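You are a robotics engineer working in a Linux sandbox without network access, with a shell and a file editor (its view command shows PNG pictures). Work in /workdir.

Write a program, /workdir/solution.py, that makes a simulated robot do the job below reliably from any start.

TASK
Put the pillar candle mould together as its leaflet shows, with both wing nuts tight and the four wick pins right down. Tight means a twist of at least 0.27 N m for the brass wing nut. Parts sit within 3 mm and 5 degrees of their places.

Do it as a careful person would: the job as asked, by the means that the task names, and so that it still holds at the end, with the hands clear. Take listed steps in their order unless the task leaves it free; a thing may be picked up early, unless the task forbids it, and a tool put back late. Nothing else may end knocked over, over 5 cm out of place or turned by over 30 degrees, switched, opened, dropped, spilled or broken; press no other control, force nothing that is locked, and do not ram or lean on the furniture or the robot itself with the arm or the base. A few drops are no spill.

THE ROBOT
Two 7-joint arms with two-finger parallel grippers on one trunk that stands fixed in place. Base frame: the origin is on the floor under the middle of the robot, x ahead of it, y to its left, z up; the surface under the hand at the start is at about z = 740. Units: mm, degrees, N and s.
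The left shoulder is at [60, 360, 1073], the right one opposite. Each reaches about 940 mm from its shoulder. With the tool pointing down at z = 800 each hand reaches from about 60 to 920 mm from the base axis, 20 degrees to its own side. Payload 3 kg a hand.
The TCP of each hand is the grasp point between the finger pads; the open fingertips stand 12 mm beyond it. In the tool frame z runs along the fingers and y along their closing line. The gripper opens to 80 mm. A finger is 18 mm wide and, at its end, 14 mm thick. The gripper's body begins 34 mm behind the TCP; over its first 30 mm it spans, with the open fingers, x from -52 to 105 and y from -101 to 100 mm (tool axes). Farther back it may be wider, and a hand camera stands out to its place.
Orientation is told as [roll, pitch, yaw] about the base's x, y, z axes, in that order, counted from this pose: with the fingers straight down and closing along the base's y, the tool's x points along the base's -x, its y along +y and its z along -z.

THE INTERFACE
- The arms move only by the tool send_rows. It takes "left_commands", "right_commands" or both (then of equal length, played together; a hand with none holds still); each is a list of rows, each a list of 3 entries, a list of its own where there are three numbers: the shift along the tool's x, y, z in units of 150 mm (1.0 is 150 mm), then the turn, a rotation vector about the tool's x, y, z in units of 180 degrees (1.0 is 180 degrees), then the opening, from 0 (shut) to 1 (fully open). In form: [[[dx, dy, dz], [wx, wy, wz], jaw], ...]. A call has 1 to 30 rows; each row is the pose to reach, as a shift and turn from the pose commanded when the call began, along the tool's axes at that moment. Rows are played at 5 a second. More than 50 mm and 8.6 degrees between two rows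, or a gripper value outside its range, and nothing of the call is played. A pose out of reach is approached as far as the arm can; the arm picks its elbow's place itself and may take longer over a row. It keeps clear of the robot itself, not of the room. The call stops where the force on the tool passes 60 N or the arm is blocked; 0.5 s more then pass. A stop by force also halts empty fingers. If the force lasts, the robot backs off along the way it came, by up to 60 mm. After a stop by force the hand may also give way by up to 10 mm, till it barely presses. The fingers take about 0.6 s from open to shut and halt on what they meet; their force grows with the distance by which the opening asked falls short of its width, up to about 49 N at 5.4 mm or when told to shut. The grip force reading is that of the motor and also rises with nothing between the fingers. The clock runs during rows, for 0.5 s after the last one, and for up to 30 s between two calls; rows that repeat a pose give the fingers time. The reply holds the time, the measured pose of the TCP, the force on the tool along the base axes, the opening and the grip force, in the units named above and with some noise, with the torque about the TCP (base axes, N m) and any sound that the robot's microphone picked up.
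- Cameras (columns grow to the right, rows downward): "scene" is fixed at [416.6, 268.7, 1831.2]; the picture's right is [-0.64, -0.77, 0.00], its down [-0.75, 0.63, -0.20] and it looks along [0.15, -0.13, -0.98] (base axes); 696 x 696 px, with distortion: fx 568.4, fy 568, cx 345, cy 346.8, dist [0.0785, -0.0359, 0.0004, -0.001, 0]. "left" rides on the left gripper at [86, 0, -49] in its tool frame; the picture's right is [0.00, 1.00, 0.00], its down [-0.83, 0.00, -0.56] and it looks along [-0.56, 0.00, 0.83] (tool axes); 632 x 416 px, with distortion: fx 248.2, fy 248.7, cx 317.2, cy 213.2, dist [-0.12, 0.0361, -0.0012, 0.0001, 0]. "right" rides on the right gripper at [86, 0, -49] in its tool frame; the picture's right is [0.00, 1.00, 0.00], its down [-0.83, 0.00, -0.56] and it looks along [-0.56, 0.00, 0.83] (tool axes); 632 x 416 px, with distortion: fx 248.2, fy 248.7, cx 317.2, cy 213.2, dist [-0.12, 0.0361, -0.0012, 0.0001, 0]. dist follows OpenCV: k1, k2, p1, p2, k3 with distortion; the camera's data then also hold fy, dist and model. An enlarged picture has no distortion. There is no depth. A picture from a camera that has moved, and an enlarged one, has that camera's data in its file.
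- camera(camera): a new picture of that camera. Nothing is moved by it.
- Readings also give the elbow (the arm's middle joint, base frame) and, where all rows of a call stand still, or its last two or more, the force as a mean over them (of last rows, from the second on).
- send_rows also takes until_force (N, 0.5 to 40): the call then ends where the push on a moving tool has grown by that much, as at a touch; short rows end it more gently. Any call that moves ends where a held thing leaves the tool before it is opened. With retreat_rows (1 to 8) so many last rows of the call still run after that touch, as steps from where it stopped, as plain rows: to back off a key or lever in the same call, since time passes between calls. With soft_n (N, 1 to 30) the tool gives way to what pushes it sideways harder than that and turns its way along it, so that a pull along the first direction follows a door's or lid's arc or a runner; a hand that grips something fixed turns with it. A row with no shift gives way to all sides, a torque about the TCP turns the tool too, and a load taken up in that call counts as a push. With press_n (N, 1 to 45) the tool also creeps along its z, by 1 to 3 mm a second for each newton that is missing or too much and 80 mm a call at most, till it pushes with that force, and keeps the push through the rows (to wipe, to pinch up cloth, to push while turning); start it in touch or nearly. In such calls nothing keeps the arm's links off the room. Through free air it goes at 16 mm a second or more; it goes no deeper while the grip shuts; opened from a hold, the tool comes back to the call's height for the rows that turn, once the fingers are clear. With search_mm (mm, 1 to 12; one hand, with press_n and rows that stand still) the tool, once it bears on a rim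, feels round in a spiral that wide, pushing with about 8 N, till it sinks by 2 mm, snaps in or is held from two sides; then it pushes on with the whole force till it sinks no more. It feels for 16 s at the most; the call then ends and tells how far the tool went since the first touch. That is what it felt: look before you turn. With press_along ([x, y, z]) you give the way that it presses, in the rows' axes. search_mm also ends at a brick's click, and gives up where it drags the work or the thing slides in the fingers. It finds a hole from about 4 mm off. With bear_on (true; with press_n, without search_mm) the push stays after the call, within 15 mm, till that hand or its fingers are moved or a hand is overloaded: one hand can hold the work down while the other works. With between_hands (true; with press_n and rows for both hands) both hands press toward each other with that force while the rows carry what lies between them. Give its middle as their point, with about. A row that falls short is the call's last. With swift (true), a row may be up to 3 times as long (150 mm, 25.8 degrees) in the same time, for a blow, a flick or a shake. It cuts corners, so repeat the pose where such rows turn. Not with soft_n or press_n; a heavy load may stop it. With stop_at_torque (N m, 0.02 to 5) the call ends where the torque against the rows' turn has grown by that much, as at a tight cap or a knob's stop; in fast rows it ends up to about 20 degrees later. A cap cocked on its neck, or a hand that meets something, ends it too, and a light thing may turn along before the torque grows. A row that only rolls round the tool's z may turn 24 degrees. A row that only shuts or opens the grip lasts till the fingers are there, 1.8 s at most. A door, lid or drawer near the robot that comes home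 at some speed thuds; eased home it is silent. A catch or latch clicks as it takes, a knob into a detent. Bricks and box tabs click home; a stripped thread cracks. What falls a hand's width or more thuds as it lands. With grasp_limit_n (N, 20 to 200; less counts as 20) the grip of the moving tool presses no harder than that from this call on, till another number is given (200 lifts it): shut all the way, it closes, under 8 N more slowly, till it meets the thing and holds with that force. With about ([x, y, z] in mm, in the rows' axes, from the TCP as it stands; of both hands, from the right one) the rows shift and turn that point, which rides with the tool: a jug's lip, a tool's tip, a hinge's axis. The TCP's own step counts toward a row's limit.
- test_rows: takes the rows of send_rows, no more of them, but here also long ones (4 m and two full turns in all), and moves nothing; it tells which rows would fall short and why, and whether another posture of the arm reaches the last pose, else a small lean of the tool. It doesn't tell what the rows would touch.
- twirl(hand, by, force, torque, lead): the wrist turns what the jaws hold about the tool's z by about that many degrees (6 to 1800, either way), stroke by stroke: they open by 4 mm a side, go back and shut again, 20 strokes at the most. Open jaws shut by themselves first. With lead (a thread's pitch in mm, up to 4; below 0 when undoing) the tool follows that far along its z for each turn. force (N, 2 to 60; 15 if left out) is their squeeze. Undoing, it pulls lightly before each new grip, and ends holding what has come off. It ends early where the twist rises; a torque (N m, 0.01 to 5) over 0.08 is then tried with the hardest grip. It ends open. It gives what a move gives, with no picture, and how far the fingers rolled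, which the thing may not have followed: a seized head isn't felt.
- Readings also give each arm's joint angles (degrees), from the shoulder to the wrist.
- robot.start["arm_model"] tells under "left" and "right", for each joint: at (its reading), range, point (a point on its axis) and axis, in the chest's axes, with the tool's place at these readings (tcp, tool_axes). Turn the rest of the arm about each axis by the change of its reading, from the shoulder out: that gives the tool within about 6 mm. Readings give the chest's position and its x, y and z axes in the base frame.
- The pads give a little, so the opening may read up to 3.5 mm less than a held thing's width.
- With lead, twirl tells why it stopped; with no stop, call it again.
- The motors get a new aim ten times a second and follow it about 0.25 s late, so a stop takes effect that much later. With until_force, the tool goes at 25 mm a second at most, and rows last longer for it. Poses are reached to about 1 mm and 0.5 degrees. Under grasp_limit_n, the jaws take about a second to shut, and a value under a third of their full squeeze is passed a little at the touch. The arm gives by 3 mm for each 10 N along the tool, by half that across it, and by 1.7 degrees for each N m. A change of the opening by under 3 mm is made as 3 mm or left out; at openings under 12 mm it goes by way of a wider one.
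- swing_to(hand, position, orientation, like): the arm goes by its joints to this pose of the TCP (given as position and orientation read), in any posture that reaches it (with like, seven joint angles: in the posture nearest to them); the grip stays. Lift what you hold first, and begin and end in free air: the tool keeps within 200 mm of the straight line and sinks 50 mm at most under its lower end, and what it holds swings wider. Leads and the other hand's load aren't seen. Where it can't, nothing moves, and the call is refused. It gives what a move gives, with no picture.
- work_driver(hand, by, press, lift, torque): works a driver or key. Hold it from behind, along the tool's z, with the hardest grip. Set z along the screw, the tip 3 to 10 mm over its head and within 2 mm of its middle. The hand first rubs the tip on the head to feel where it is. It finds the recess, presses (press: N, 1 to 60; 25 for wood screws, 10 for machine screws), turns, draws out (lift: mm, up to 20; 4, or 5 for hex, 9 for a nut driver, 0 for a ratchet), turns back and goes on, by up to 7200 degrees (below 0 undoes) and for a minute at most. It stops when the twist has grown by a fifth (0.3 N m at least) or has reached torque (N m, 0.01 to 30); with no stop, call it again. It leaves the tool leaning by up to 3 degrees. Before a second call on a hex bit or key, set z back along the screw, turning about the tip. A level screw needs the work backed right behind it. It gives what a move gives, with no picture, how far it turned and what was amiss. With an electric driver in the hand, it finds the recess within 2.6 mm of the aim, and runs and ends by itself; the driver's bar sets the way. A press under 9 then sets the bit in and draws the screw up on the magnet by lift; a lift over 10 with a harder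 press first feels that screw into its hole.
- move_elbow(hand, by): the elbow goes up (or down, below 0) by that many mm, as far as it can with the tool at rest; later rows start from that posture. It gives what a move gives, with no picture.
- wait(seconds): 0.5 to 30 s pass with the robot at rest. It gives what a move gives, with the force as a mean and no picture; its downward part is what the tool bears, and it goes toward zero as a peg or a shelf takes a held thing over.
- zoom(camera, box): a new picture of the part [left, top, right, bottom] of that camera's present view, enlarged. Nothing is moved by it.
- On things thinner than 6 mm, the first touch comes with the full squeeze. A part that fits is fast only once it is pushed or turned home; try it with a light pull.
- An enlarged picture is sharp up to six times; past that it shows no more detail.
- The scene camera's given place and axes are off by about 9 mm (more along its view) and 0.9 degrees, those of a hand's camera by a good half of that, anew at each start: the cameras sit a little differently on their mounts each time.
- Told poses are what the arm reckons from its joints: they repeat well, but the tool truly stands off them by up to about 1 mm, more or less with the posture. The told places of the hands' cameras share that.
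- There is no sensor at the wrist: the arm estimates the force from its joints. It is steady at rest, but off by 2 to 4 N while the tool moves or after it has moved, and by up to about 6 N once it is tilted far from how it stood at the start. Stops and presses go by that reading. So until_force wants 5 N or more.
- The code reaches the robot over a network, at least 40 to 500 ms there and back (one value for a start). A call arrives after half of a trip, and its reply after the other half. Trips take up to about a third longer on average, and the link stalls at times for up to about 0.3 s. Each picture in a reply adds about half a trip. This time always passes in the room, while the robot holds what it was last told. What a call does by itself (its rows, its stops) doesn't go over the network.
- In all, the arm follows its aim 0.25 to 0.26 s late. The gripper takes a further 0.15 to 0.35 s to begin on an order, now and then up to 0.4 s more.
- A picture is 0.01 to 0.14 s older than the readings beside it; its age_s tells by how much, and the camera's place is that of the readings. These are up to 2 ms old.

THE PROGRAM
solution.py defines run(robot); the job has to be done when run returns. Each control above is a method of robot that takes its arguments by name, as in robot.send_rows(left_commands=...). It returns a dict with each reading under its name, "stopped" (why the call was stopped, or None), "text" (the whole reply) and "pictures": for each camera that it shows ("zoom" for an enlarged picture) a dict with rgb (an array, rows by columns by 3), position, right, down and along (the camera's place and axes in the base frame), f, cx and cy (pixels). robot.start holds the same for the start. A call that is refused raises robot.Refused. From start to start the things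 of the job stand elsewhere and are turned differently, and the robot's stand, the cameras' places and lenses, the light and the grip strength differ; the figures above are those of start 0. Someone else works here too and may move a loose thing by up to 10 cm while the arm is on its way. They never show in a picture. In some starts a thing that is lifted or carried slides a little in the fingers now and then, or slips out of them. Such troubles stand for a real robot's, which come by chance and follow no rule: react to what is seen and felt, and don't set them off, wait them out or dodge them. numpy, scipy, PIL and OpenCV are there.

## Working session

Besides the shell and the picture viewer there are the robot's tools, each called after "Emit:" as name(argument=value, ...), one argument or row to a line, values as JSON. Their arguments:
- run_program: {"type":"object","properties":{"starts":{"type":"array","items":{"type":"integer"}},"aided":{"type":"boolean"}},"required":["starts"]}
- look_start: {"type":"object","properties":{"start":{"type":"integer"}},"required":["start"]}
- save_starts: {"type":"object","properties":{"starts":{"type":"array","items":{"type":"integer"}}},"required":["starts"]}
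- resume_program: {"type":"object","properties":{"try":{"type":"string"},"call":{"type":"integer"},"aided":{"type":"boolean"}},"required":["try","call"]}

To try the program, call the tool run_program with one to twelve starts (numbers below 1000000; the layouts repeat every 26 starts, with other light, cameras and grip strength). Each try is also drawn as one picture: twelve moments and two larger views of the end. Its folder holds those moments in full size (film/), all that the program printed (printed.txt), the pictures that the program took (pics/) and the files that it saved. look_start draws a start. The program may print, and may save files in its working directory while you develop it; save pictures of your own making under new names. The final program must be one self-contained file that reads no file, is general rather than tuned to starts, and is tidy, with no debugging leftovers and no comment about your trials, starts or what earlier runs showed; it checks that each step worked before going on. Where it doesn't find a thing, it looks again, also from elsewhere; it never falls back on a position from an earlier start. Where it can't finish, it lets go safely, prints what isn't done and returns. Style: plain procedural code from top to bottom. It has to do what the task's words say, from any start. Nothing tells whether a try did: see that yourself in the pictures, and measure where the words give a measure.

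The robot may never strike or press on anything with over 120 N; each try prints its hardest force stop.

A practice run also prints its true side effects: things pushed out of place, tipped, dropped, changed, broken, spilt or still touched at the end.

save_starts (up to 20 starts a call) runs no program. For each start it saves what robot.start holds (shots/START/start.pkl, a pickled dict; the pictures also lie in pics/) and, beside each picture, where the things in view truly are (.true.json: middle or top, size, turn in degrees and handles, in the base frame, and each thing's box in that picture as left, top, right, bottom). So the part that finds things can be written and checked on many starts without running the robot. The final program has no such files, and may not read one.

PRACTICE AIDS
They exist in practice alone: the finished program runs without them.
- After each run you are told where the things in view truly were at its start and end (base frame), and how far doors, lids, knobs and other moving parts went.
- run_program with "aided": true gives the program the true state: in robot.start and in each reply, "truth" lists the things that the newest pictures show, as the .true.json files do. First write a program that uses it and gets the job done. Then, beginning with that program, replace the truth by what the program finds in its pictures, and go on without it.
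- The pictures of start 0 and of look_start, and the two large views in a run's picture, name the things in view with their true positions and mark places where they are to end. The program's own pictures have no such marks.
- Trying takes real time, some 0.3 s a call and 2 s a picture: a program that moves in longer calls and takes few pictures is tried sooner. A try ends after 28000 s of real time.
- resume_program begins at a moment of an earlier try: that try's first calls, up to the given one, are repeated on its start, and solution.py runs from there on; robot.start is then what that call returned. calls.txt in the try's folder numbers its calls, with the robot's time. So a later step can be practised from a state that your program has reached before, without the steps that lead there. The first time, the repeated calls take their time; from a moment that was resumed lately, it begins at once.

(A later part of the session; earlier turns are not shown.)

```bash
cd /workdir/dev; cat p4_plan.py p5_survey.py; cat x_hook.py x_run.py; cat lg.sh lr.sh
```

```text
# ---------------------------------------------------------------- keeping clear of things

def shell(xs, ys, zs):
    """Points all over the faces of a box."""
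    ticks = [np.linspace(low, high, int(abs(high - low) / 12) + 2) for low, high in (xs, ys, zs)]
    points = block(*ticks)
    return points[sum(np.isin(points[:, k], ticks[k][[0, -1]]) for k in range(3)) > 0]


HAND = np.vstack([shell((-22, 22), (-101, 101), (-34, -90)), shell((-52, -22), (-18, 18), (-44, -82)),
                  shell((78, 110), (-14, 14), (-47, -82)), shell((-20, 20), (45, 88), (-105, -135)),
                  *(shell((x, x + 12), (-12, 12), (-102 + x / 4, -110 + x / 4)) for x in (30, 45, 60)),
                  *(ring(45, z)[::3] for z in range(-100, -240, -20))])


def wrist_place(hand, position, axes):
    """Where the arm's wrist joint lies when the tool stands like this."""
    top = position - 207 * axes[:, 2]
    outward = top - SHOULDER[hand]
    outward -= outward.dot(axes[:, 2]) * axes[:, 2]
    return top - 88 * outward / length(outward)


def stretch(hand, position, attitude):
    return length(wrist_place(hand, position, frame(attitude)) - SHOULDER[hand])


def in_reach(hand, position, attitude):
    """Whether the arm takes this pose with its elbow up and its wrist joints clear of their ends."""
    axes = frame(attitude)
    arm = wrist_place(hand, position, axes) - SHOULDER[hand]
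    span, twist = length(arm), SIDE[hand] * (attitude[0] - bearing(hand, position))
    if not (270 < span < FULL_STRETCH and -192 < twist < (45 if attitude[1] < -20 else 105)):
        return False
    forearm = 12 + np.degrees(np.arccos((47600 + span ** 2) / (786 * span)) - np.arcsin(arm[2] / span))
    outward, sideways = np.degrees(np.arcsin(axes[:, 2] @ turn("z", heading(arm))[:, :2]))
    return outward < 10 or 90 - forearm - outward > abs(sideways) / 2 - 22


def yaws(hand, position, step=10):
    """The yaws that the wrist can take at this place."""
    return bearing(hand, position) + SIDE[hand] * np.arange(-195, 106, step)


def hull_points(hand, position, attitude, opening, load=None):
    """Points on the outside of the hand, the lower arm and the load."""
    axes = frame(attitude)
    wrist = wrist_place(hand, position, axes)
    inward = (SHOULDER[hand] - wrist) / length(SHOULDER[hand] - wrist)
    girth = ring(62, 0)[::6] @ np.array([np.cross(inward, UP), np.cross(inward, np.cross(inward, UP)), inward])
    arm = [wrist + reach * inward + girth for reach in range(-40, 200, 30)]
    carried = [carry(load.held, solid[::3]) for solid in solids_of(load.kind)] if load else []
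    return np.vstack([carry((position, axes), np.vstack([HAND, *fingers(opening)[1:], *carried]))] + arm)


def solids_of(kind):
    return SHAPES[kind].solids or [shell((-142, 142), (-26, 26), (0, PLATE_THICK))]


def slab(pose, half, top, middle=(0, 0), slope=0.0, radius=0.0):
    """An obstacle that is solid all the way down, with its top this high above the pose."""
    x, y, _ = carry(pose, [*middle, 0])
    yaw = np.radians(heading(pose[1][:, 0]))
    return [x, y, np.cos(yaw), np.sin(yaw), *half, radius, pose[0][2] + top, slope]


def column(points):
    middle = (points[:, :2].min(0) + points[:, :2].max(0)) / 2
    return slab(upright([*middle, 0]), (0, 0), points[:, 2].max(), radius=length(points[:, :2] - middle).max())


def obstacles(but=None):
    found = S.scenery + [slab(S.stand, (148, 37), STAND_TOP), slab(S.holder, (90, 27), HOLDER_TOP)]
    found += [slab(S.plate_rest, (95, 38), -7)] + [slab(S.plate_rest, (22, 38), 0, (x, 0)) for x in (-73, 73)]
    found += [slab(S.stand, (0, 0), ROD_TOP, (x, 0), radius=4) for x in RODS]
    for part in S.parts:
        if part is not but and part.held is None:
            if part.kind == "plate":
                found.append(slab(part.pose, (142, 26), PLATE_THICK))
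            else:
                found += [column(carry(part.pose, solid)) for solid in solids_of(part.kind)]
    return np.array(found)


def gaps(points, around):
    """How far these points stay from each obstacle nearby."""
    near = length(around[:, :2] - points[0, :2]) < 420 + around[:, 4:6].max(1)
    x, y, cos, sin, half_u, half_v, radius, top, slope = np.float32(around[near]).T[:, :, None]
    px, py, pz = np.float32(points).T
    u, v = (px - x) * cos + (py - y) * sin, (py - y) * cos - (px - x) * sin
    a, b = abs(u) - half_u, abs(v) - half_v
    beside = np.hypot(a.clip(0), b.clip(0)) + np.maximum(a, b).clip(None, 0) - radius
    above = (pz - top - slope * v.clip(-half_v, half_v)) / np.hypot(1, slope)
    return np.maximum(beside, above).min(1)


def swept(points, shift):
    return np.vstack([points + share * shift for share in np.linspace(0, 1, 4)])


def cheapest(options, opening, but=None, sweep=None):
    """The best of some options (hand, position, attitude, cost), counting crowding; None if all hit something."""
    around, best = obstacles(but), None
    options = [(*way, cost + abs(way[2][0] - S.att[way[0]][0]) / 180 + S.dice.uniform(0, 5 * S.setbacks))
               for *way, cost in options]
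    for hand, position, attitude, cost in sorted(options, key=lambda option: option[3]):
        if best and cost >= best.cost:
            break
        if in_reach(hand, position, attitude):
            points = hull_points(hand, position, attitude, opening)
            gap = gaps(points if sweep is None else swept(points, sweep), around)
            cost += ((16 - gap).clip(0) ** 2).sum() / 16 + max(stretch(hand, position, attitude) - FULL_STRETCH + 12, 0)
            if gap.min() > 0.5 and points[:, 2].min() > S.table + 0.5 and not (best and cost >= best.cost):
                best = SimpleNamespace(hand=hand, position=position, attitude=vec(*attitude), cost=cost, gap=gap.min())
    return best


def load_of(hand):
    return next((part for part in S.parts if part.held is not None and part.hand == hand), None)


def route(hand, position, attitude):
    """Way points up, across and down to a pose, high enough for the hand and its load to pass over all."""
    def drawn_in(place):
        outward = (place - SHOULDER[hand]) * (1, 1, 0)
        return place - outward * max(1 - 770 / length(outward), 0)
    start, begin, around = S.at[hand], S.att[hand], obstacles()
    level = [(start, begin), (position, attitude)]
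    if length(attitude - begin) > 15:
        level[1:1] = (drawn_in(start), begin), (drawn_in(position), attitude)
        if max(length(begin[1:]), length(attitude[1:])) > 20 and abs(attitude[0] - begin[0]) > 20:
            level[2:2] = (drawn_in(start), begin * (1, 0, 0)), (drawn_in(position), attitude * (1, 0, 0))
    steps = [(a + share * (b - a), p + share * (q - p)) for (a, p), (b, q) in zip(level, level[1:])
             for share in np.linspace(0, 1, int(2 + length(b - a) / 15 + length(q - p) / 8))]
    floor = vec(-np.inf, -np.inf, min(max(start[2], position[2]), S.table + 200))
    for place, turned in steps:
        while gaps(hull_points(hand, np.maximum(place, floor), turned, S.jaw[hand], load_of(hand)), around).min() < 18:
            floor += 10 * UP
    return [(np.maximum(place, floor), turned) for place, turned in level] + [(position, attitude)]


def raise_elbow(hand):
    """Brings the elbow back up if it has wandered to one side."""
    sideways = (reading(hand, "elbow") - SHOULDER[hand]) @ turn("z", bearing(hand, S.at[hand]))[:, 1]
    if abs(sideways) > 140 and abs(S.att[hand][1]) < 12:
        S.reply = S.robot.move_elbow(hand=hand, by=150)
        resync(hand)


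def travel(hand, position, attitude):
    """Goes to a pose by a clear way, with the other arm parked. It feels its way down into a narrow place."""
    other = "right" if hand == "left" else "left"
    if length(S.at[other] - PARK[other]) > 20 and length(position - PARK[hand]) > 0:
        travel(other, PARK[other], (0, 0, 0))
    way = route(hand, vec(*position), vec(*attitude))
    if way[0][0][2] > S.at[hand][2] + 1:
        go(hand, *way[0], step=25)
    if not load_of(hand):
        raise_elbow(hand)
    narrow = gaps(hull_points(hand, *way[-1], S.jaw[hand], load_of(hand)), obstacles()).min() < 8
    for (last, before), (place, turned) in zip(way, way[1:]):
        if length(place - last) + length(turned - before) > 0.01:
            go(hand, place, turned, **({"until_force": 15} if narrow and place is way[-1][0] else {}))


def vantages(hand, target):
    """Two poses from which a hand's camera sees a place from different sides."""
    around, options = obstacles(), []
    for distance in (170, 240, 320, 420):
        for attitude in ((yaw, tilt, 0) for yaw in yaws(hand, target, 30) for tilt in (0, 15)):
            position = aim(hand, target, distance, attitude)
            eye = carry((position, frame(attitude)), S.mount[hand][0])
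            screened = (gaps(np.linspace(target, eye, 30)[6:], around) < 8).any()
            options.append((hand, position, attitude, distance / 20 + 20 * screened))
    first = cheapest(options, 80)
    if not first:
        return []
    apart = [min(length((frame(option[2]) - frame(first.attitude)) @ S.mount[hand][1][:, 2]), 0.75) for option in options]
    return first, cheapest([(*way, cost - 25 * angle) for (*way, cost), angle in zip(options, apart)], 80)


# ---------------------------------------------------------------- getting to know the table

LOOKOUTS = (((560, 150, 1100), (0, 15, 0)), ((540, 380, 1080), (0, 15, 0)), ((750, 380, 1080), (0, 10, 0)),
            ((700, 30, 1080), (-20, 10, 0)), ((540, -40, 1080), (-10, 15, 0)))
SHIFTS = ((0, 0, 0), (-70, 60, -20), (-30, -40, -50))  # of the lookouts, for further looks


def go(hand, position=None, attitude=None, **options):
    stopped = move(hand, position, attitude, **options)
    if stopped:
        raise Trouble("the arm stopped on its way: " + stopped)


def look_round(shift=(0, 0, 0)):
    """Pictures of the whole work place from high above."""
    views = []
    for position, attitude in LOOKOUTS:
        go("left", vec(*position) + shift, attitude)
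        views.append(look("left"))
    return views


def silhouettes(but=None):
    """The solids of the parts, as they may hide something in a picture."""
    return [carry(part.pose, solid) for part in S.parts if part is not but for solid in solids_of(part.kind)]


def stand_edges(views, spread, reach):
    """The stand's edges in those of the pictures that show it well."""
    fits = [fit([view], SHAPES["stand"], S.stand, spread, reach, rods(S.stand) + silhouettes()) for view in views]
    return [match for _, quality, matches in fits if quality > 0.6 for match in matches]


def calibrate_left(views):
    """Finds the stand, the table's height and how the left camera sits on its hand."""
    matches = stand_edges(views, (10, 10, 10, 0.7, 0.7, 3), 25)
    S.stand = solve_mount("left", matches, S.stand, vec(30, 30, 30, 5))
    for yaw in (-180, -90, 0, 80):
        go("left", vec(*S.stand[0][:2], S.at["left"][2]), (yaw, 0, 0))
        go("left", S.stand[0] + 175 * UP)
        matches += stand_edges([look("left"), look("left", S.stand[0] + STAND_TOP * UP, 70)], (3, 3, 3, 0.5, 0.5, 1), 6)
    S.stand = solve_mount("left", matches, S.stand, vec(30, 30, 30, 5))
    set_jaws("left", 0)
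    go("left", carry(S.stand, (RODS[0], 0, 175)), (0, 0, 0))
    go("left", carry(S.stand, (RODS[0], 0, ROD_TOP + TIP + 20)))
    if not move("left", S.at["left"] - 50 * UP, step=5, until_force=7):
        raise Trouble("the stand's rod is not where it was seen")
    S.table = S.at["left"][2] - TIP - ROD_TOP
    go("left", S.at["left"] + 50 * UP)
    S.stand = solve_mount("left", matches, (vec(*S.stand[0][:2], S.table), S.stand[1]), vec(5, 5, 0.01, 2))
    S.jaw["left"] = 80
    for yaw in heading(S.stand[1][:, 0]) + vec(-90, 90):
        go("left", S.stand[0] + 160 * UP, (yaw, 0, 0))
        go("left", S.stand[0] + 50 * UP)
        matches += stand_edges([look("left"), look("left", S.stand[0] + STAND_TOP * UP, 45)], (1, 1, 1, 0.2, 0.2, 0.5), 3)
        go("left", S.stand[0] + 160 * UP)
    S.stand = solve_mount("left", matches, S.stand, vec(5, 5, 0.01, 2))
    S.calibrated.add("left")
    for view in views:
        view.eye = nudged(view.told, S.mount_error["left"])


def calibrate_right():
    target, views = carry(S.stand, (SEATS[-1], 0, 40)), []
    for vantage in vantages("right", target):
        travel("right", vantage.position, vantage.attitude)
        views += [look("right"), look("right", target, 80)]
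    matches = stand_edges(views, (10, 10, 10, 0.7, 0.7, 1), 20)
    if matches:
        solve_mount("right", matches, S.stand, np.full(4, 0.01))
        S.calibrated.add("right")


def new_part(kind, pose):
    """held is the pose in the tool's frame, seat the place in the mould, sure whether the pose can be trusted."""
    S.parts.append(SimpleNamespace(kind=kind, pose=pose, held=None, hand=None, seat=None, done=False, sure=kind != "nut"))


def loose(kind):
    return [part for part in S.parts if part.kind == kind and part.seat is None]


def map_scenery(leaflet):
    """Notes as obstacles the leaflet, the neighbours' leaflets and things on both sides of it, and the wall."""
    def area(near, far, right, left, top):
        return slab(S.bench, ((far - near) / 2, (left - right) / 2), top, (foot + (near + far) / 2, (left + right) / 2))
    foot, edge = carry(inverse(S.bench), leaflet[0])[0], S.bench_width
    facing = S.bench[0], S.bench[1] @ turn("z", -90)
    S.scenery = [slab(leaflet, (215, 74), 139, (0, 71), slope=1.77),
                 *(slab(facing, (250, 72), 135, (x, foot + 70), slope=1.83) for x in (380, -edge - 320)),
                 area(-165, 0, -230, -44, 28), area(-310, -185, -230, -63, 80), area(-340, 100, -600, -230, 125),
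                 area(-330, -160, edge + 50, edge + 500, 28), area(-160, 100, edge + 50, edge + 500, 60),
                 area(195, 300, -600, edge + 500, 150)]


def find_things(views):
    """Notes all the parts and the things round them. Returns False if the pictures do not show all."""
    S.bench, S.bench_width = find_bench(views)
    leaflet, quality, _ = fit(views, SHAPES["leaflet"], find_bar(views, "leaflet", 5)[1], (10, 10, 0.1, 0.1, 0.1, 2), 25)
    holder_score, S.holder = find_holder(views)
    plate_score, S.plate_rest = find_bar(views, "plate", PLATE_ON_REST)
    print("SCORE leaflet holder plate", quality, holder_score, plate_score)
    found = [("plate", S.plate_rest)] + [("pin", upright([*xy, S.table + PIN_IN_HOLDER])) for _, xy in pins_in_holder(views)]
    for kind in ("plug", "tube", "nut", "guide"):
        found += [(kind, upright([*xy, S.table])) for score, xy in spot(views, kind)[:len(PLACES[kind])] if score > 0.3]
        print("SCORE", kind, [(round(s, 2), p.round().tolist()) for s, p in spot(views, kind)[:len(PLACES[kind]) + 1]])
    if min(quality, holder_score, plate_score) < 0.45 or len(found) < sum(map(len, PLACES.values())):
        return False
    for kind, pose in found:
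        new_part(kind, pose)
    map_scenery(leaflet)
    return True


def survey():
    go("right", PARK["right"], (0, 0, 0))
    views = []
    for shift in SHIFTS:
        views += look_round(shift)
        if "left" not in S.calibrated:
            learn_wood(views[0])
            S.bench, S.bench_width = find_bench(views)
            score, S.stand = find_bar(views, "stand", STAND_TOP)
            print("SCORE stand", score)
            if score < 0.4:
                continue
            calibrate_left(views)
        if find_things(views):
            return calibrate_right()
    raise Trouble("not all parts of the mould are to be seen")


import pickle, time
np.set_printoptions(suppress=True, linewidth=200, precision=2)
_n = [0]
def dump(view, name=None):
    d = dict(vars(view)); d.pop('soft'); d.pop('tone', None)
    pickle.dump(d, open((name or 'v%03d' % view.n) + '.pkl', 'wb'))
_look = look
def look(*a, **k):
    v = _look(*a, **k); v.n = _n[0]; _n[0] += 1; dump(v); return v
def info(hand='left'):
    return f"p{reading(hand,'position')} a{tool_attitude(hand)} F{reading(hand,'contact_force')} Tz{reading(hand,'torque')[2]} o{reading(hand,'opening')} g{reading(hand,'gripper_force')} q{reading(hand,'joint angles').astype(int)} E{((reading(hand, "elbow") - SHOULDER[hand]) @ turn("z", bearing(hand, S.at[hand]))[:, 1]):.0f} t{S.reply['clock']} T{time.time()-_t0:.0f} c{time.process_time():.0f}"
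_t0 = time.time()
def save_state(name):
    d = {k: v for k, v in vars(S).items() if k not in ('robot', 'reply')}
    pickle.dump(d, open(name + '.state', 'wb')); LOG(f"STATE {name} t{S.reply['clock']}")
_fit = fit
_names = {id(v): k for k, v in SHAPES.items()}
def fit(views, shape, guess, spread, reach=0.0, blockers=(), axes=np.eye(3)):
    pose, q, m = _fit(views, shape, guess, spread, reach, blockers, axes)
    if S.parts and not _quiet:
        d = (pose[0] - guess[0]) @ axes; r = Rotation.from_matrix(pose[1] @ guess[1].T).as_rotvec(degrees=True) @ axes
        LOG(f"  fit {_names.get(id(shape))} v{views[0].n} q{q:.2f} n{sum(len(x[1]) for x in m)} d{d} r{r}")
        for v in views:
            pickle.dump((_names.get(id(shape)), guess, spread, reach, list(blockers), axes, pose, q, shape), open(f'f{v.n:03d}_{_names.get(id(shape))}_{len(_log)}.pkl', 'wb'))
    return pose, q, m
_log = []
_vs = visible_shape
def visible_shape(part):
    s = _vs(part); _names[id(s)] = part.kind; return s
def LOG(*a):
    s = " ".join(map(str, a))
    _log.append(s); open('log.txt', 'a').write(s + '\n')
_send = send
def send(hand, rows, **o):
    r = _send(hand, rows, **o)
    LOG(f"    {hand[0]} {len(rows)}r e{reading(hand,'position')-S.at[hand]} {info(hand)} {o or ''} {(r or '')[:75]} {S.reply.get('sound') or ''}")
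    return r
def wrap_log(name):
    f = globals()[name]
    def g(*a, **k):
        LOG(f"{name} " + ' '.join(f"{x.kind}@{x.pose[0]}" if hasattr(x, 'kind') else str(x)[:40] for x in a)); t = time.time()
        r = f(*a, **k)
        return r
    globals()[name] = g
print = LOG
def load_state(robot, f):
    begin(robot) if 'pictures' in robot.start and 'left' in robot.start['pictures'] and 'right' in robot.start['pictures'] else None
    for k, v in pickle.load(open('/workdir/runs/' + f + '.state', 'rb')).items(): setattr(S, k, v)
    S.robot, S.reply = robot, robot.start
    if 'left_position' not in S.reply: pause()
    for h in SIDE:
        resync(h)
        if not load_of(h): S.jaw[h] = float(reading(h, 'opening'))
    if not hasattr(S, 'dice'):
        S.setbacks, S.dice = 0, np.random.default_rng(0)
        for p in S.parts:
            p.done, p.sure, p.depth_error = p.placed, True, 0
            x = carry(inverse(S.stand), p.pose[0])
            p.seat = min(PLACES[p.kind], key=lambda s: abs(s - x[0])) if p.placed or p.pose[0][2] > S.table + 90 else None
_quiet = []
_rec = recognise
def recognise(kind, views, place, blockers):
    _quiet.append(1); q, pose = _rec(kind, views, place, blockers); _quiet.pop()
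    for v in views:
        pickle.dump((kind, pose, None, 0, list(blockers), None, pose, q, SHAPES[kind]), open(f'f{v.n:03d}_{kind}_{len(_log)}.pkl', 'wb'))
    LOG(f"  recognise {kind} v{[v.n for v in views]} at {place}")
    return q, pose
for _f in 'pick draw_in set_down insert screw_down press_down look_at_mould examine search audit clear_hand calibrate_right'.split(): wrap_log(_f)
_fp = fit_part
def fit_part(kind, seat):
    if seat == PLACES[kind][0]: save_state(kind)
    LOG(f"=== {kind} {seat} t{S.reply['clock']} T{time.time()-_t0:.0f}")
    _fp(kind, seat)
_run = run
def run(robot):
    try:
        _run(robot)
    finally:
        save_state('end')

_sd = screw_down
_once = []
def screw_down(nut):
    _sd(nut)
    if _once: return
    _once.append(1)
    y, p = S.att["left"][0] - 8, S.at["left"].copy()
    go("left", None, (y + 55, 0, 0)); go("left", p - 25 * UP, step=5); go("left", None, (y + 68, 0, 0))
    idle, held = twist(), []
    for a in np.arange(70, 95, 1.0):
        move("left", None, (y + a, 0, 0)); held.append(twist() - idle)
        if min(held) < -0.2 and max(held[-2:]) > -0.1 or sum(h < -0.2 for h in held) > 7: break
    print("UNDO", np.round(held, 2))
    slacken(S.att["left"][0] - 10); go("left", p)
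    _sd(nut)
#!/bin/sh
# lg.sh run [pattern] : condensed log
grep -v '^    [lr] ' /workdir/runs/$1/log.txt | grep -E "${2:-.}" | sed 's/  */ /g; s/\[ /[/g; s/ \]/]/g; s/\([0-9]\.[0-9][0-9]\)[0-9]*/\1/g' | cut -c1-${3:-150}
#!/bin/sh
# like ll.sh but shorter lines
./ll.sh "$1" "$2" $3 $4 ${5:-1} 400 | sed -E 's/ e\[[^]]*\]//; s/ q\[[^]]*\] E-?[0-9]+//; s/ T[0-9]+ / /; s/; the commanded pose.*//; s/; the comm.*//; s/until_force/uf/; s/stop_at_torque/sat/' | cut -c1-${6:-170}
```

```bash
cd /workdir/dev; cat p2_vision.py p3_find.py; cat sub.py; ls /workdir /workdir/dev; ls -d /workdir/runs/* 2>/dev/null | tail -20
```

```text
# ---------------------------------------------------------------- fitting shapes to pictures

def outline(view, shape, pose, blockers):
    """Points on the shape's visible edges, in its own frame, their outward normals in the picture and shades."""
    hidden = view.hidden | cover(view, blockers, 3)
    inner = cover(view, [carry(pose, solid) for solid in shape.solids], -2)
    inner |= cover(view, [carry(pose, mark) for mark in shape.marks], 1)
    points, normals, shades = [], [], []
    for piece, shade in zip(shape.solids + shape.marks, [None] * len(shape.solids) + shape.shades):
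        corners = project(view, carry(pose, piece)).clip(-5000, 5000)
        order = cv2.convexHull(np.float32(corners), returnPoints=False).ravel()
        order = np.r_[order, order[0]]
        way = np.r_[0, np.cumsum(length(np.diff(corners[order], axis=0)))]
        stops = np.linspace(0, way[-1], int(np.clip(way[-1] / 6, 14, 140)), endpoint=False) + 1
        here, ahead = (np.column_stack([np.interp(stops + d, way, c) for c in piece[order].T]) for d in (0, 0.5))
        pixels = project(view, carry(pose, here))
        along = project(view, carry(pose, ahead)) - pixels
        keep = (pixels > 4).all(1) & (pixels < vec(*hidden.shape[::-1]) - 5).all(1) & (length(along) > 1e-6)
        u, v = np.int32(pixels[keep].round()).T
        keep[keep] = ~(hidden[v, u] | (inner[v, u] & (shade is None)))
        points.append(here[keep])
        normals.append(along[keep, ::-1] * (1, -1) / length(along[keep])[:, None])
        shades.append(np.full(keep.sum(), shade or 0))
    return np.vstack(points), np.vstack(normals), np.concatenate(shades)


def sample(image, pixels):
    pixels = np.float32(pixels)
    return cv2.remap(image, pixels[..., 0], pixels[..., 1], cv2.INTER_LINEAR, borderMode=cv2.BORDER_REPLICATE)


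def contrast(image, pixels, normals, shades):
    """The strength of an edge across these normals, relative to the brightness there."""
    outside, inside = sample(image, pixels + 0.7 * normals), sample(image, pixels - 0.7 * normals)
    step = inside - outside
    return length(step) / (length(inside + outside) / 2 + 60) * np.where(step[..., 2] * shades >= 0, 1, 0.4)


def best_shift(view, pixels, normals, shades, reach):
    """The shift of an outline, within reach, that lays it best on the picture's edges, and how well it does."""
    step = max(reach / 16, 1.0)
    image = cv2.GaussianBlur(view.soft, (0, 0), 0.6 * step)
    shifts = np.mgrid[-16:17, -16:17].reshape(2, -1).T * step
    shifts = shifts[length(shifts) <= reach]
    votes = np.sqrt(contrast(image, pixels + shifts[:, None], normals * step, shades)).mean(1)
    votes *= 1 - 0.08 * (length(shifts) / reach) ** 2
    return shifts[votes.argmax()], votes.max()


def scale_at(view, points):
    """Pixels to the millimetre."""
    return view.lens["f"] / abs((points.mean(0) - view.eye[0]).dot(view.eye[1][:, 2]))


def nearest_edges(view, pixels, normals, shades, reach):
    """Where the picture has an edge across each outline point, and whether it has one."""
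    steps = np.arange(-reach - 0.5, reach + 0.6, 0.5)
    line = pixels[:, None] + steps[:, None] * normals[:, None]
    along = (normals[:, ::-1] * (1, -1))[:, None]
    strength = sum(contrast(view.soft, line + k * along, normals[:, None], shades[:, None]) for k in (-1.5, 0, 1.5)) / 3
    before, middle, after = strength[:, :-2], strength[:, 1:-1], strength[:, 2:]
    peaks = middle * (middle >= before) * (middle > after) * np.exp(-0.7 * (steps[1:-1] / reach) ** 2)
    best = np.arange(len(pixels)), peaks.argmax(1)
    bend = np.minimum(before[best] - 2 * middle[best] + after[best], -1e-9)
    offset = steps[1:-1][best[1]] + np.clip(0.25 * (before[best] - after[best]) / bend, -0.5, 0.5)
    edges = pixels + offset[:, None] * normals
    lengthwise = contrast(view.soft, edges[:, None], along, 0)[:, 0]
    return edges, (peaks[best] > 0.016) & (lengthwise < 0.6 * middle[best])


def misfit(match, pose, eye=None):
    view, points, normals, edges = match
    return ((project(view, carry(pose, points), eye) - edges) * normals).sum(1)


def soften(errors, scale):
    return np.sign(errors) * scale * np.sqrt(np.log1p((errors / scale) ** 2))


def fit(views, shape, guess, spread, reach=0.0, blockers=(), axes=np.eye(3)):
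    """Fits a shape's pose to the edges in some pictures.

    spread says how far the guess may be off along and about the axes, reach how far to search first.
    Returns the pose, the share of the outline that lies on edges, and the matched edges.
    """
    def posed(change):
        change = change * spread
        return guess[0] + axes @ change[:3], Rotation.from_rotvec(axes @ change[3:], degrees=True).as_matrix() @ guess[1]

    change, spread = np.zeros(6), np.array(spread, float)
    for window in [0] * bool(reach) + [9, 6, 4, 2.5, 2.5]:
        matches, total = [], 0
        for view in views:
            points, normals, shades = outline(view, shape, posed(change), blockers)
            if len(points) < 10:
                continue
            pixels, total = project(view, carry(posed(change), points)), total + len(points)
            if window:
                edges, found = nearest_edges(view, pixels, normals, shades, window)
            else:
                shift, _ = best_shift(view, pixels, normals, shades, reach * scale_at(view, carry(guess, points)))
                edges, found = pixels + shift, slice(None)
            matches.append((view, points[found], normals[found], edges[found]))
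        if total < 10:
            return guess, 0.0, []

        def errors(trial):
            misfits = np.concatenate([misfit(match, posed(trial)) for match in matches])
            return np.r_[soften(misfits, max(window / 4, 0.7) if window else 20) * np.sqrt(100 / total), trial]
        change = least_squares(errors, change, method="lm", x_scale="jac", max_nfev=120).x
    pose = posed(change)
    return pose, sum((abs(misfit(match, pose)) < 1.5).sum() for match in matches) / total, matches


# ---------------------------------------------------------------- searching the table

CELL = 2.0
GRID = np.stack(np.meshgrid(np.arange(248, 1060, CELL), np.arange(-400, 760, CELL), indexing="ij"), -1)


def from_above(view, height):
    """The picture laid out on a level plane above the table, as log colours, and where it is seen."""
    points = np.dstack([GRID, np.full(GRID.shape[:2], S.table + height)])
    pixels = project(view, points.reshape(-1, 3)).reshape(GRID.shape)
    inside = (pixels > 1).all(2) & (pixels < vec(*view.hidden.shape[::-1]) - 2).all(2)
    inside &= (points - view.eye[0]) @ view.eye[1][:, 2] > 40
    steep = length(GRID - view.eye[0][:2]) < 1.25 * (view.eye[0][2] - S.table - height)
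    return np.log(sample(view.soft, pixels) + 12), inside & steep & (sample(np.float32(view.hidden), pixels) == 0)


def hues(view, tone):
    """How much redder, bluer and brighter than the table top these log colours are."""
    r, g, b = np.moveaxis(tone - S.wood[view.hand], -1, 0)
    return r - g, b - (r + g) / 2, (r + g + b) / 3


def ramp(values, low, high):
    return np.float32(np.clip((values - low) / (high - low), 0, 1))


def learn_wood(view):
    tone, seen = from_above(view, 0)
    S.wood[view.hand] = np.median(tone[seen & (GRID[..., 0] < 750) & (abs(GRID[..., 1] - 150) < 300)], axis=0)


def mosaic(views, height, cue):
    """The mean of a colour cue over the pictures that show each place, and where any does."""
    total, count = 0, 0
    for view in views:
        tone, seen = from_above(view, height)
        total, count = total + seen * cue(*hues(view, tone)), count + seen
    return total / np.maximum(count, 1), count > 0


def on_bench(right=70, left=10):
    """The mask of the places between the tape and the table's left edge, with these margins beyond them."""
    across = (GRID - S.bench[0][:2]) @ S.bench[1][:2, 1]
    return (across > -right) & (across < S.bench_width + left)


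def best_match(maps, patterns, yaws, allowed):
    """Where some weighted areas, one set for each map, cover the most, as (score, xy, yaw)."""
    maps = [cv2.resize(np.float32(cue), None, fx=0.5, fy=0.5, interpolation=cv2.INTER_AREA) for cue in maps]
    found = []
    for yaw in yaws:
        u, v = (np.mgrid[-58:59, -58:59].transpose(1, 2, 0) * 2 * CELL @ turn("z", yaw)[:2, :2]).transpose(2, 0, 1)
        kernels = [sum(weight * area / max(area.sum(), 1) for area, weight in areas) for areas in patterns(u, v)]
        score = allowed[::2, ::2] * sum(cv2.filter2D(cue, -1, np.float32(kernel)) for cue, kernel in zip(maps, kernels))
        i, j = np.unravel_index(score.argmax(), score.shape)
        found.append((float(score[i, j]), GRID[2 * i, 2 * j] + CELL / 2, yaw))
    return max(found, key=lambda match: match[0])


def find_bar(views, kind, top):
    """The best place for the stand, the plate or the leaflet's foot with its top that high, as (score, pose)."""
    half, thick = {"stand": ((148, 37), STAND_TOP), "plate": ((142, 26), PLATE_THICK), "leaflet": ((210, 6), top)}[kind]
    grey, seen = mosaic(views, top, lambda red, blue, bright: ramp(blue - red, 0.12, 0.28) * ramp(bright, -0.7, -0.4))

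    def patterns(u, v):
        u, beyond, v = abs(u), (v > 0) & (kind == "leaflet"), abs(v)
        body = (u < half[0]) & (v < half[1])
        holes = (np.hypot(abs(u[..., None] - SEATS).min(2), v) < 13) & (kind == "plate")
        ends, sides = (u < half[0] + 16) & (v < half[1]) & ~body, (u < half[0]) & (v < half[1] + 14) & ~body
        return [[(body & ~holes, 1.0), (ends, -0.3), (sides & ~beyond, -0.7), (holes, -0.5)]]
    yaws, allowed = range(-180, 0, 2), on_bench()
    if kind == "leaflet":  # it faces the robot from behind the stand
        yaws = heading(S.bench[1][:, 0]) + np.arange(-100, -79, 2)
        allowed = on_bench(-280, -280) & (GRID[..., 0] > S.stand[0][0] + 60)
    score, xy, yaw = best_match([np.where(seen, grey, 0.4)], patterns, yaws, allowed)
    return score, upright([*xy, S.table + top - thick], yaw)


def find_bench(views):
    """The work place: a pose on the tape with x along it, and the width from there to the table's edge."""
    tape, seen = mosaic(views, 0, lambda red, blue, bright: ramp(blue - red, 0.4, 0.7))
    wood, _ = mosaic(views, 0, lambda red, blue, bright: ramp(-abs(blue - red), -0.25, -0.15))

    def profile(cue, yaw):
        bins = np.int32((GRID[seen] - (650, 0)) @ turn("z", yaw)[:2, 1] / 4 + 200.5).clip(0, 449)
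        return np.bincount(bins, cue[seen], 450) / np.maximum(np.bincount(bins, minlength=450), 200)

    def stripes(yaw):
        across = np.convolve(profile(tape, yaw), np.ones(3) / 3, "same")
        return (across - np.maximum(np.roll(across, 5), np.roll(across, -5)))[:260]
    yaw = max(np.arange(-25, 25.1, 0.5), key=lambda angle: stripes(angle).max())
    middle = stripes(yaw).argmax()
    bare = profile(wood, yaw)[middle:]
    width = 4 * (np.convolve(bare, np.r_[-np.ones(10), np.ones(10)], "same")[125:].argmax() + 125)
    return upright(vec(650, 0, S.table) + turn("z", yaw)[:, 1] * 4 * (middle - 200), yaw), width


def rods(stand):
    return [carry(stand, drum(4, STAND_TOP, ROD_TOP - 9, x)) for x in RODS]


def solve_mount(hand, matches, stand, stand_spread):
    """Finds how a camera truly sits on its hand, from the stand's edges in several pictures."""
    def errors(x):
        pose = chain(stand, upright(x[6:9], x[9]))
        misfits = [soften(misfit(m, pose, nudged(m[0].told, x[:6])), 0.8) * np.sqrt(30 / len(m[1])) for m in matches]
        return np.r_[np.concatenate(misfits), x[:6] / vec(5, 5, 8, 0.6, 0.6, 0.6) / 2, x[6:] / stand_spread / 2]
    x = least_squares(errors, np.zeros(10), x_scale="jac").x
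    S.mount_error[hand] = x[:6]
    return chain(stand, upright(x[6:9], x[9]))


def average(image, inner, outer, sector=None):
    """The mean of a map over a ring round each cell, or over one eighth of that ring."""
    reach = int(outer / CELL) + 1
    x, y = np.mgrid[-reach:reach + 1, -reach:reach + 1] * CELL
    kernel = (np.hypot(x, y) >= inner) & (np.hypot(x, y) < outer)
    if sector is not None:
        kernel &= abs(wrap(heading((x, y)) - 45 * sector)) < 30
    return cv2.filter2D(np.float32(image), -1, np.float32(kernel / kernel.sum()))


def likeness(view, kind, floor, fallen):
    """A map of how much each place looks like a loose part of this kind, and where it can tell."""
    tone, seen = from_above(view, floor + (FALLEN_AT if fallen else SEEN_AT)[kind])
    red, blue, bright = hues(view, tone)
    if kind == "plug":
        cue = ramp(red, 0.35, 0.6) * ramp(-bright, 0.1, 0.4)
        score = average(cue, 0, 20) - average(cue, 31, 37)
    elif kind == "guide" and fallen:
        cue = ramp(blue - red, 0.6, 1.0)
        score = average(cue, 0, 15) - np.max([average(cue, 28, 34, k) for k in range(8)], axis=0)
    elif kind == "tube" and fallen:
        cue = ramp(blue - red, 0.12, 0.28) * ramp(bright, -0.7, -0.4)
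        score = average(cue, 0, 27) - average(cue, 46, 54)
    elif kind == "guide":
        cue = ramp(blue - red, 0.6, 1.0)
        score = np.sort([average(cue, 11, 18, k) for k in range(8)], axis=0)[1] - average(cue, 25, 31)
    elif kind == "tube":
        cue = bright + 0.7 * (blue - red)
        rims = [average(cue, 19, 22.5, k) - average(cue, 11, 16, k) for k in range(8)]
        score = ramp(np.min(rims, axis=0), 0.1, 0.8) * ramp(-average(bright, 0, 14), 0.3, 0.7)
        score *= ramp(-average(red, 0, 14), -0.3, -0.15)
    elif kind == "nut":
        cue = ramp(-blue - 0.5 * red.clip(0), 0.12, 0.35) * ramp(-red, -0.45, -0.3)
        score = 2.2 * (average(cue, 0, 17) - 1.5 * average(cue, 26, 34))
    else:
        cue = ramp(-bright, 0.8, 1.2) * ramp(-abs(red + 0.15), -0.4, -0.25)
        score = average(cue, 0, 6) - average(cue, 13, 18)
    return score.clip(0, 1), average(seen, 0, 14 if kind == "pin" else 26) > 0.99


def likeness_map(views, kind, floor=0, fallen=False):
    scores, seen = np.swapaxes([likeness(view, kind, floor, fallen) for view in views], 0, 1)
    return (scores * seen).sum(0) / np.maximum(seen.sum(0), 1.5) * on_bench(110)


def spot(views, kind, floor=0, fallen=False):
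    """The places that look like a part of this kind in these pictures, as (score, xy), best first."""
    score, found = likeness_map(views, kind, floor, fallen), []
    while score.max() > 0.15 and len(found) < 12:
        best = np.unravel_index(score.argmax(), score.shape)
        apart = length(GRID - GRID[best])
        weights = (score - 0.7 * score[best]).clip(0) * (apart < 14)
        found.append((float(score[best]), np.tensordot(weights, GRID, 2) / weights.sum()))
        score[apart < 30] = 0
    return found


def find_holder(views):
    """The best place for the pin holder, an orange block under a row of knobs, as (score, pose)."""
    knobs = cv2.dilate(likeness_map(views, "pin"), np.ones((9, 9)))
    orange, seen = mosaic(views, HOLDER_TOP, lambda red, blue, bright: ramp(red - blue, 0.08, 0.22) * ramp(bright, -0.9, -0.7))

    def patterns(u, v):
        body, holes = (abs(u) < 85) & (abs(v) < 22), np.hypot(abs(u[..., None] - HOLES).min(2), v) < 5
        return [(body, 1.0), ((abs(u) < 105) & (abs(v) < 42) & ~body, -1.0)], [(holes, 0.7)]
    score, xy, yaw = best_match([orange, knobs], patterns, range(-180, 0, 2), on_bench())
    return score, upright([*xy, S.table], yaw)


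def pins_in_holder(views):
    """For each hole of the holder, how well a pin's knob is seen over it and where, as (score, xy)."""
    knobs = spot(views, "pin")
    holes = [carry(S.holder, (x, 0, 0))[:2] for x in HOLES]
    return [next((knob for knob in knobs if length(knob[1] - hole) < 14), (0.0, hole)) for hole in holes]
def sub(f, a, b):
    f='/workdir/dev/'+f; s=open(f).read(); assert s.count(a)==1, (f,a,s.count(a)); open(f,'w').write(s.replace(a,b))
def setdef(f, name, text):
    import re
    f='/workdir/dev/'+f; s=open(f).read(); a=s.index('\ndef '+name+'(')+1
    m=re.search(r'\n\n\n', s[a:]); b=a+m.start() if m else len(s.rstrip('\n'))
    open(f,'w').write(s[:a]+text.strip('\n')+s[b:] if text else s[:a]+s[b+3:])
/workdir:
dev
pics
runs
shots
solution.py
start0

/workdir/dev:
a.png
b.png
base.py
cal0.npy
cal0.py
fit.py
fv.py
guide.png
h0.png
h1.png
h2.png
hand.py
lg.sh
ll.sh
lr.sh
m.png
meas.py
mk.sh
mont.py
off.py
old_p6.py
p1_core.py
p2_vision.py
p3_find.py
p4_plan.py
p5_survey.py
p6_handle.py
p7_build.py
p8_main.py
plan.py
plate.png
plug.png
st1.pkl
st10.pkl
st11.pkl
st12.pkl
st13.pkl
st14.pkl
st15.pkl
st2.pkl
st26.pkl
st3.pkl
st4.pkl
st5.pkl
st6.pkl
st7.pkl
st8.pkl
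st9.pkl
sub.py
t1.py
t10.py
t11.py
t12.py
t13.py
t14.py
t15.py
t16.py
t17.py
t18.py
t2.py
t3.py
t4.py
t5.py
t6.py
t7.py
t8.py
t9.py
tube.png
x_hook.py
x_run.py
x_run_plugs.py
x_survey.py
/workdir/runs/036_start1
/workdir/runs/036_start10
/workdir/runs/036_start2
/workdir/runs/036_start4
/workdir/runs/037_start11
/workdir/runs/037_start12
/workdir/runs/037_start13
/workdir/runs/037_start14
/workdir/runs/037_start15
/workdir/runs/037_start26
/workdir/runs/037_start3
/workdir/runs/037_start5
/workdir/runs/037_start6
/workdir/runs/037_start7
/workdir/runs/037_start8
/workdir/runs/037_start9
/workdir/runs/038_start12
/workdir/runs/038_start14
/workdir/runs/038_start15
/workdir/runs/038_start8
```

```bash
cd /workdir/dev; ./lg.sh 038_start8 | sed -n '/=== plate/,$p' | head -90
```

```text
=== plate 0.0 t309.5 T263
pick plate@[829. 149. 752.6] namespace(hand='left', position=array([8
 fit plate v60 q0.87 n243 d[0.09 1.08 0.17] r[0. -0.01 0.44]
 fit plate v61 q0.97 n202 d[2.46 0. 0.28] r[-0.04 -0.21 -0.03]
insert plate@[831.55 149.9 753.13] 0.0 -184.84
 fit plate v62 q0.92 n197 d[1.63 -0.38 -0.99] r[-0.09 0.05 -0.]
 fit stand v62 q1.00 n73 d[0.67 0.08 -0.] r[0. 0. -0.]
ARM [0.67 0.08 -0.] 1.0
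REST plate 16.72 [0.4 0.2 -0.4]
 fit plate v63 q0.92 n195 d[1.63 -0.21 -1.08] r[0.02 0.36 0.05]
 fit stand v63 q0.97 n72 d[0.38 -0.07 -0.] r[-0. 0. 0.]
ARM [0.38 -0.07 -0.] 0.97
REST plate 15.73 [-0.6 -0.3 -1.2]
 fit plate v64 q0.91 n196 d[1.69 -0.4 -1.16] r[-0.1 0.05 -0.04]
 fit stand v64 q0.97 n72 d[0.5 -0.03 -0.] r[0. 0. -0.]
ARM [0.5 -0.03 -0.] 0.97
REST plate 15.73 [-0.7 0.6 -1.2]
 fit plate v65 q0.93 n199 d[1.57 -0.09 -1.28] r[-0.12 0. -0.11]
 fit stand v65 q0.97 n71 d[0.39 -0.03 -0.] r[0. 0. 0.]
ARM [0.39 -0.03 -0.] 0.97
REST plate 17.32 [-0.5 -0.7 -0.3]
 fit plate v66 q0.91 n193 d[1.37 -0.24 -0.92] r[-0.09 0.15 -0.01]
 fit stand v66 q0.97 n72 d[0.25 -0.06 -0.] r[-0. 0. 0.]
ARM [0.25 -0.06 -0.] 0.97
REST plate 2.92 [-0.8 0.8 -0.7]
 fit plate v67 q0.79 n225 d[-0.62 0.54 0.54] r[1.22 0.89 -0.63]
STATE nut t347.9
=== nut -128.0 t347.9 T304
pick nut@[489.15 149.69 748.02] namespace(hand='left', position=array([4
 fit nut v68 q0.86 n82 d[0.44 0.36 0.08] r[0.28 -0.88 0.45]
 fit nut v69 q0.90 n63 d[-0.58 -0.02 0.65] r[-0.03 1.83 1.75]
set_down nut@[489.83 149.88 747.24]
 fit nut v70 q0.92 n61 d[1.03 -0.35 -0.53] r[-0.16 -0.52 -0.87]
examine nut@[498.93 381.16 742.63] [499.63 379.94 740.6]
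 recognise nut v[71, 72] at [499.63 379.94 740.6]
EXAMINE nut 0.91 [499.79 378.36 740.58] 1.15
pick nut@[499.79 378.36 740.58] namespace(hand='left', position=array([4
 fit nut v73 q0.97 n73 d[0.48 -0.2 0.06] r[0.03 0. -0.29]
 fit nut v74 q0.91 n58 d[0.83 -0.04 -0.39] r[-0.18 1.27 0.02]
insert nut@[499.93 378.93 741.03] -128.0 61.19
 fit nut v75 q0.92 n57 d[0.07 -0.22 -0.22] r[-0.21 -0.01 -0.22]
 fit plate v75 q0.57 n61 d[1.34 -0.01 0.] r[0. -0. -0.]
ARM [1.34 -0.01 0.] 0.56
REST nut 0.09 [0.7 3.1 -1.3]
PULL [0. 0. 0.1] [-1.1 0.4 -4.]
screw_down nut@[708.46 259.13 851.7]
 fit nut v76 q0.94 n59 d[-0.21 0.21 -0.2] r[-0.02 0.07 0.22]
NUT [-0.21 0.21 7.9] -88.33
 fit nut v77 q0.87 n47 d[-0.23 0.09 -0.78] r[-0.03 0.06 -2.28]
NUT [-0.23 0.09 6.49] -122.24
 fit nut v78 q0.94 n51 d[-0.47 0.03 -0.27] r[0.01 -0.04 -1.43]
NUT [-0.47 0.03 5.6] -121.31
 fit nut v79 q0.88 n48 d[-0.53 0.05 0.27] r[-0. 0.01 -1.73]
NUT [-0.53 0.05 5.25] -121.53
 fit nut v80 q0.88 n48 d[-0.72 0.07 0.23] r[-0.02 0.03 -1.58]
NUT [-0.72 0.07 4.85] -121.30
 fit nut v81 q0.89 n51 d[-0.5 0.06 -0.27] r[-0. 0.07 -1.6]
NUT [-0.5 0.06 3.95] -121.48
 fit nut v82 q0.86 n51 d[-0.6 0.22 0.42] r[-0.03 0. -1.27]
NUT [-0.6 0.22 3.75] -121.07
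 fit nut v83 q0.92 n48 d[-0.61 -0.09 -0.26] r[0.04 0.01 -1.06]
NUT [-0.61 -0.09 2.86] -120.90
 fit nut v84 q0.88 n49 d[-0.54 -0.04 -0.05] r[0.02 -0.04 -1.25]
NUT [-0.54 -0.04 2.19] -121.01
 fit nut v85 q0.91 n49 d[-0.4 -0.04 0.08] r[0.02 0.01 -1.42]
NUT [-0.4 -0.04 1.64] -121.26
TWIST [-0.06 -0.03 0.08] -158.72 None
 fit nut v86 q0.87 n48 d[-0.63 -0.17 -0.29] r[-0.02 0.04 -0.98]
NUT [-0.63 -0.17 0.73] -123.11
TWIST [-0.04 0.02 -0.05] -114.90 None
TWIST [0.05 0.1 -0.05] -154.1 None
 fit nut v87 q0.83 n47 d[-0.31 -0.11 0.23] r[-0.01 0.02 -1.]
NUT [-0.31 -0.11 0.33] -120.76
 fit nut v88 q0.88 n47 d[-0.48 0.45 -0.64] r[-0.01 0.02 -0.74]
NUT [-0.48 0.45 -0.64] -120.50
TWIST [0.05 0.07 0.15 -0.01 0.07] -151.8 None
 fit nut v89 q0.92 n46 d[-0.37 -0.18 -0.88] r[0.06 0.06 -1.11]
NUT [-0.37 -0.18 -0.88] -119.49
TWIST [-0.08 0.04 -0.01] 2.90 None
TWIST [0.13 -0.02 -0.09 -0.07 -0.12] -128.3 None
TWIST [-0.16 -0.06 -0.05] -147.20 None
TWIST [0.11 0.1 0.1] -158.76 None
 fit nut v90 q0.90 n45 d[-0.37 0.1 -1.69] r[0.03 0.05 -0.92]
NUT [-0.37 0.1 -1.69] -123.11
 fit nut v91 q0.94 n46 d[-0.6 0.02 -2.09] r[0.09 0.03 -0.86]
NUT [-0.6 0.02 -2.09] -120.63
 fit nut v92 q0.88 n46 d[-0.42 0.21 -2.52] r[0.04 0.02 -0.91]
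NUT [-0.42 0.21 -2.52] -120.63
TWIST [0.07 0.34 0.36 0.79] -9.69 None
UNDO [0.02 -0.12 -0.03 -0.14 -0.11 -0.16 -0.2 -0.08 -0.03 -0.19 -0.1 -0.07 -0.1 -0.18 -0.16 -0.01 -0.07 -0.27]
```

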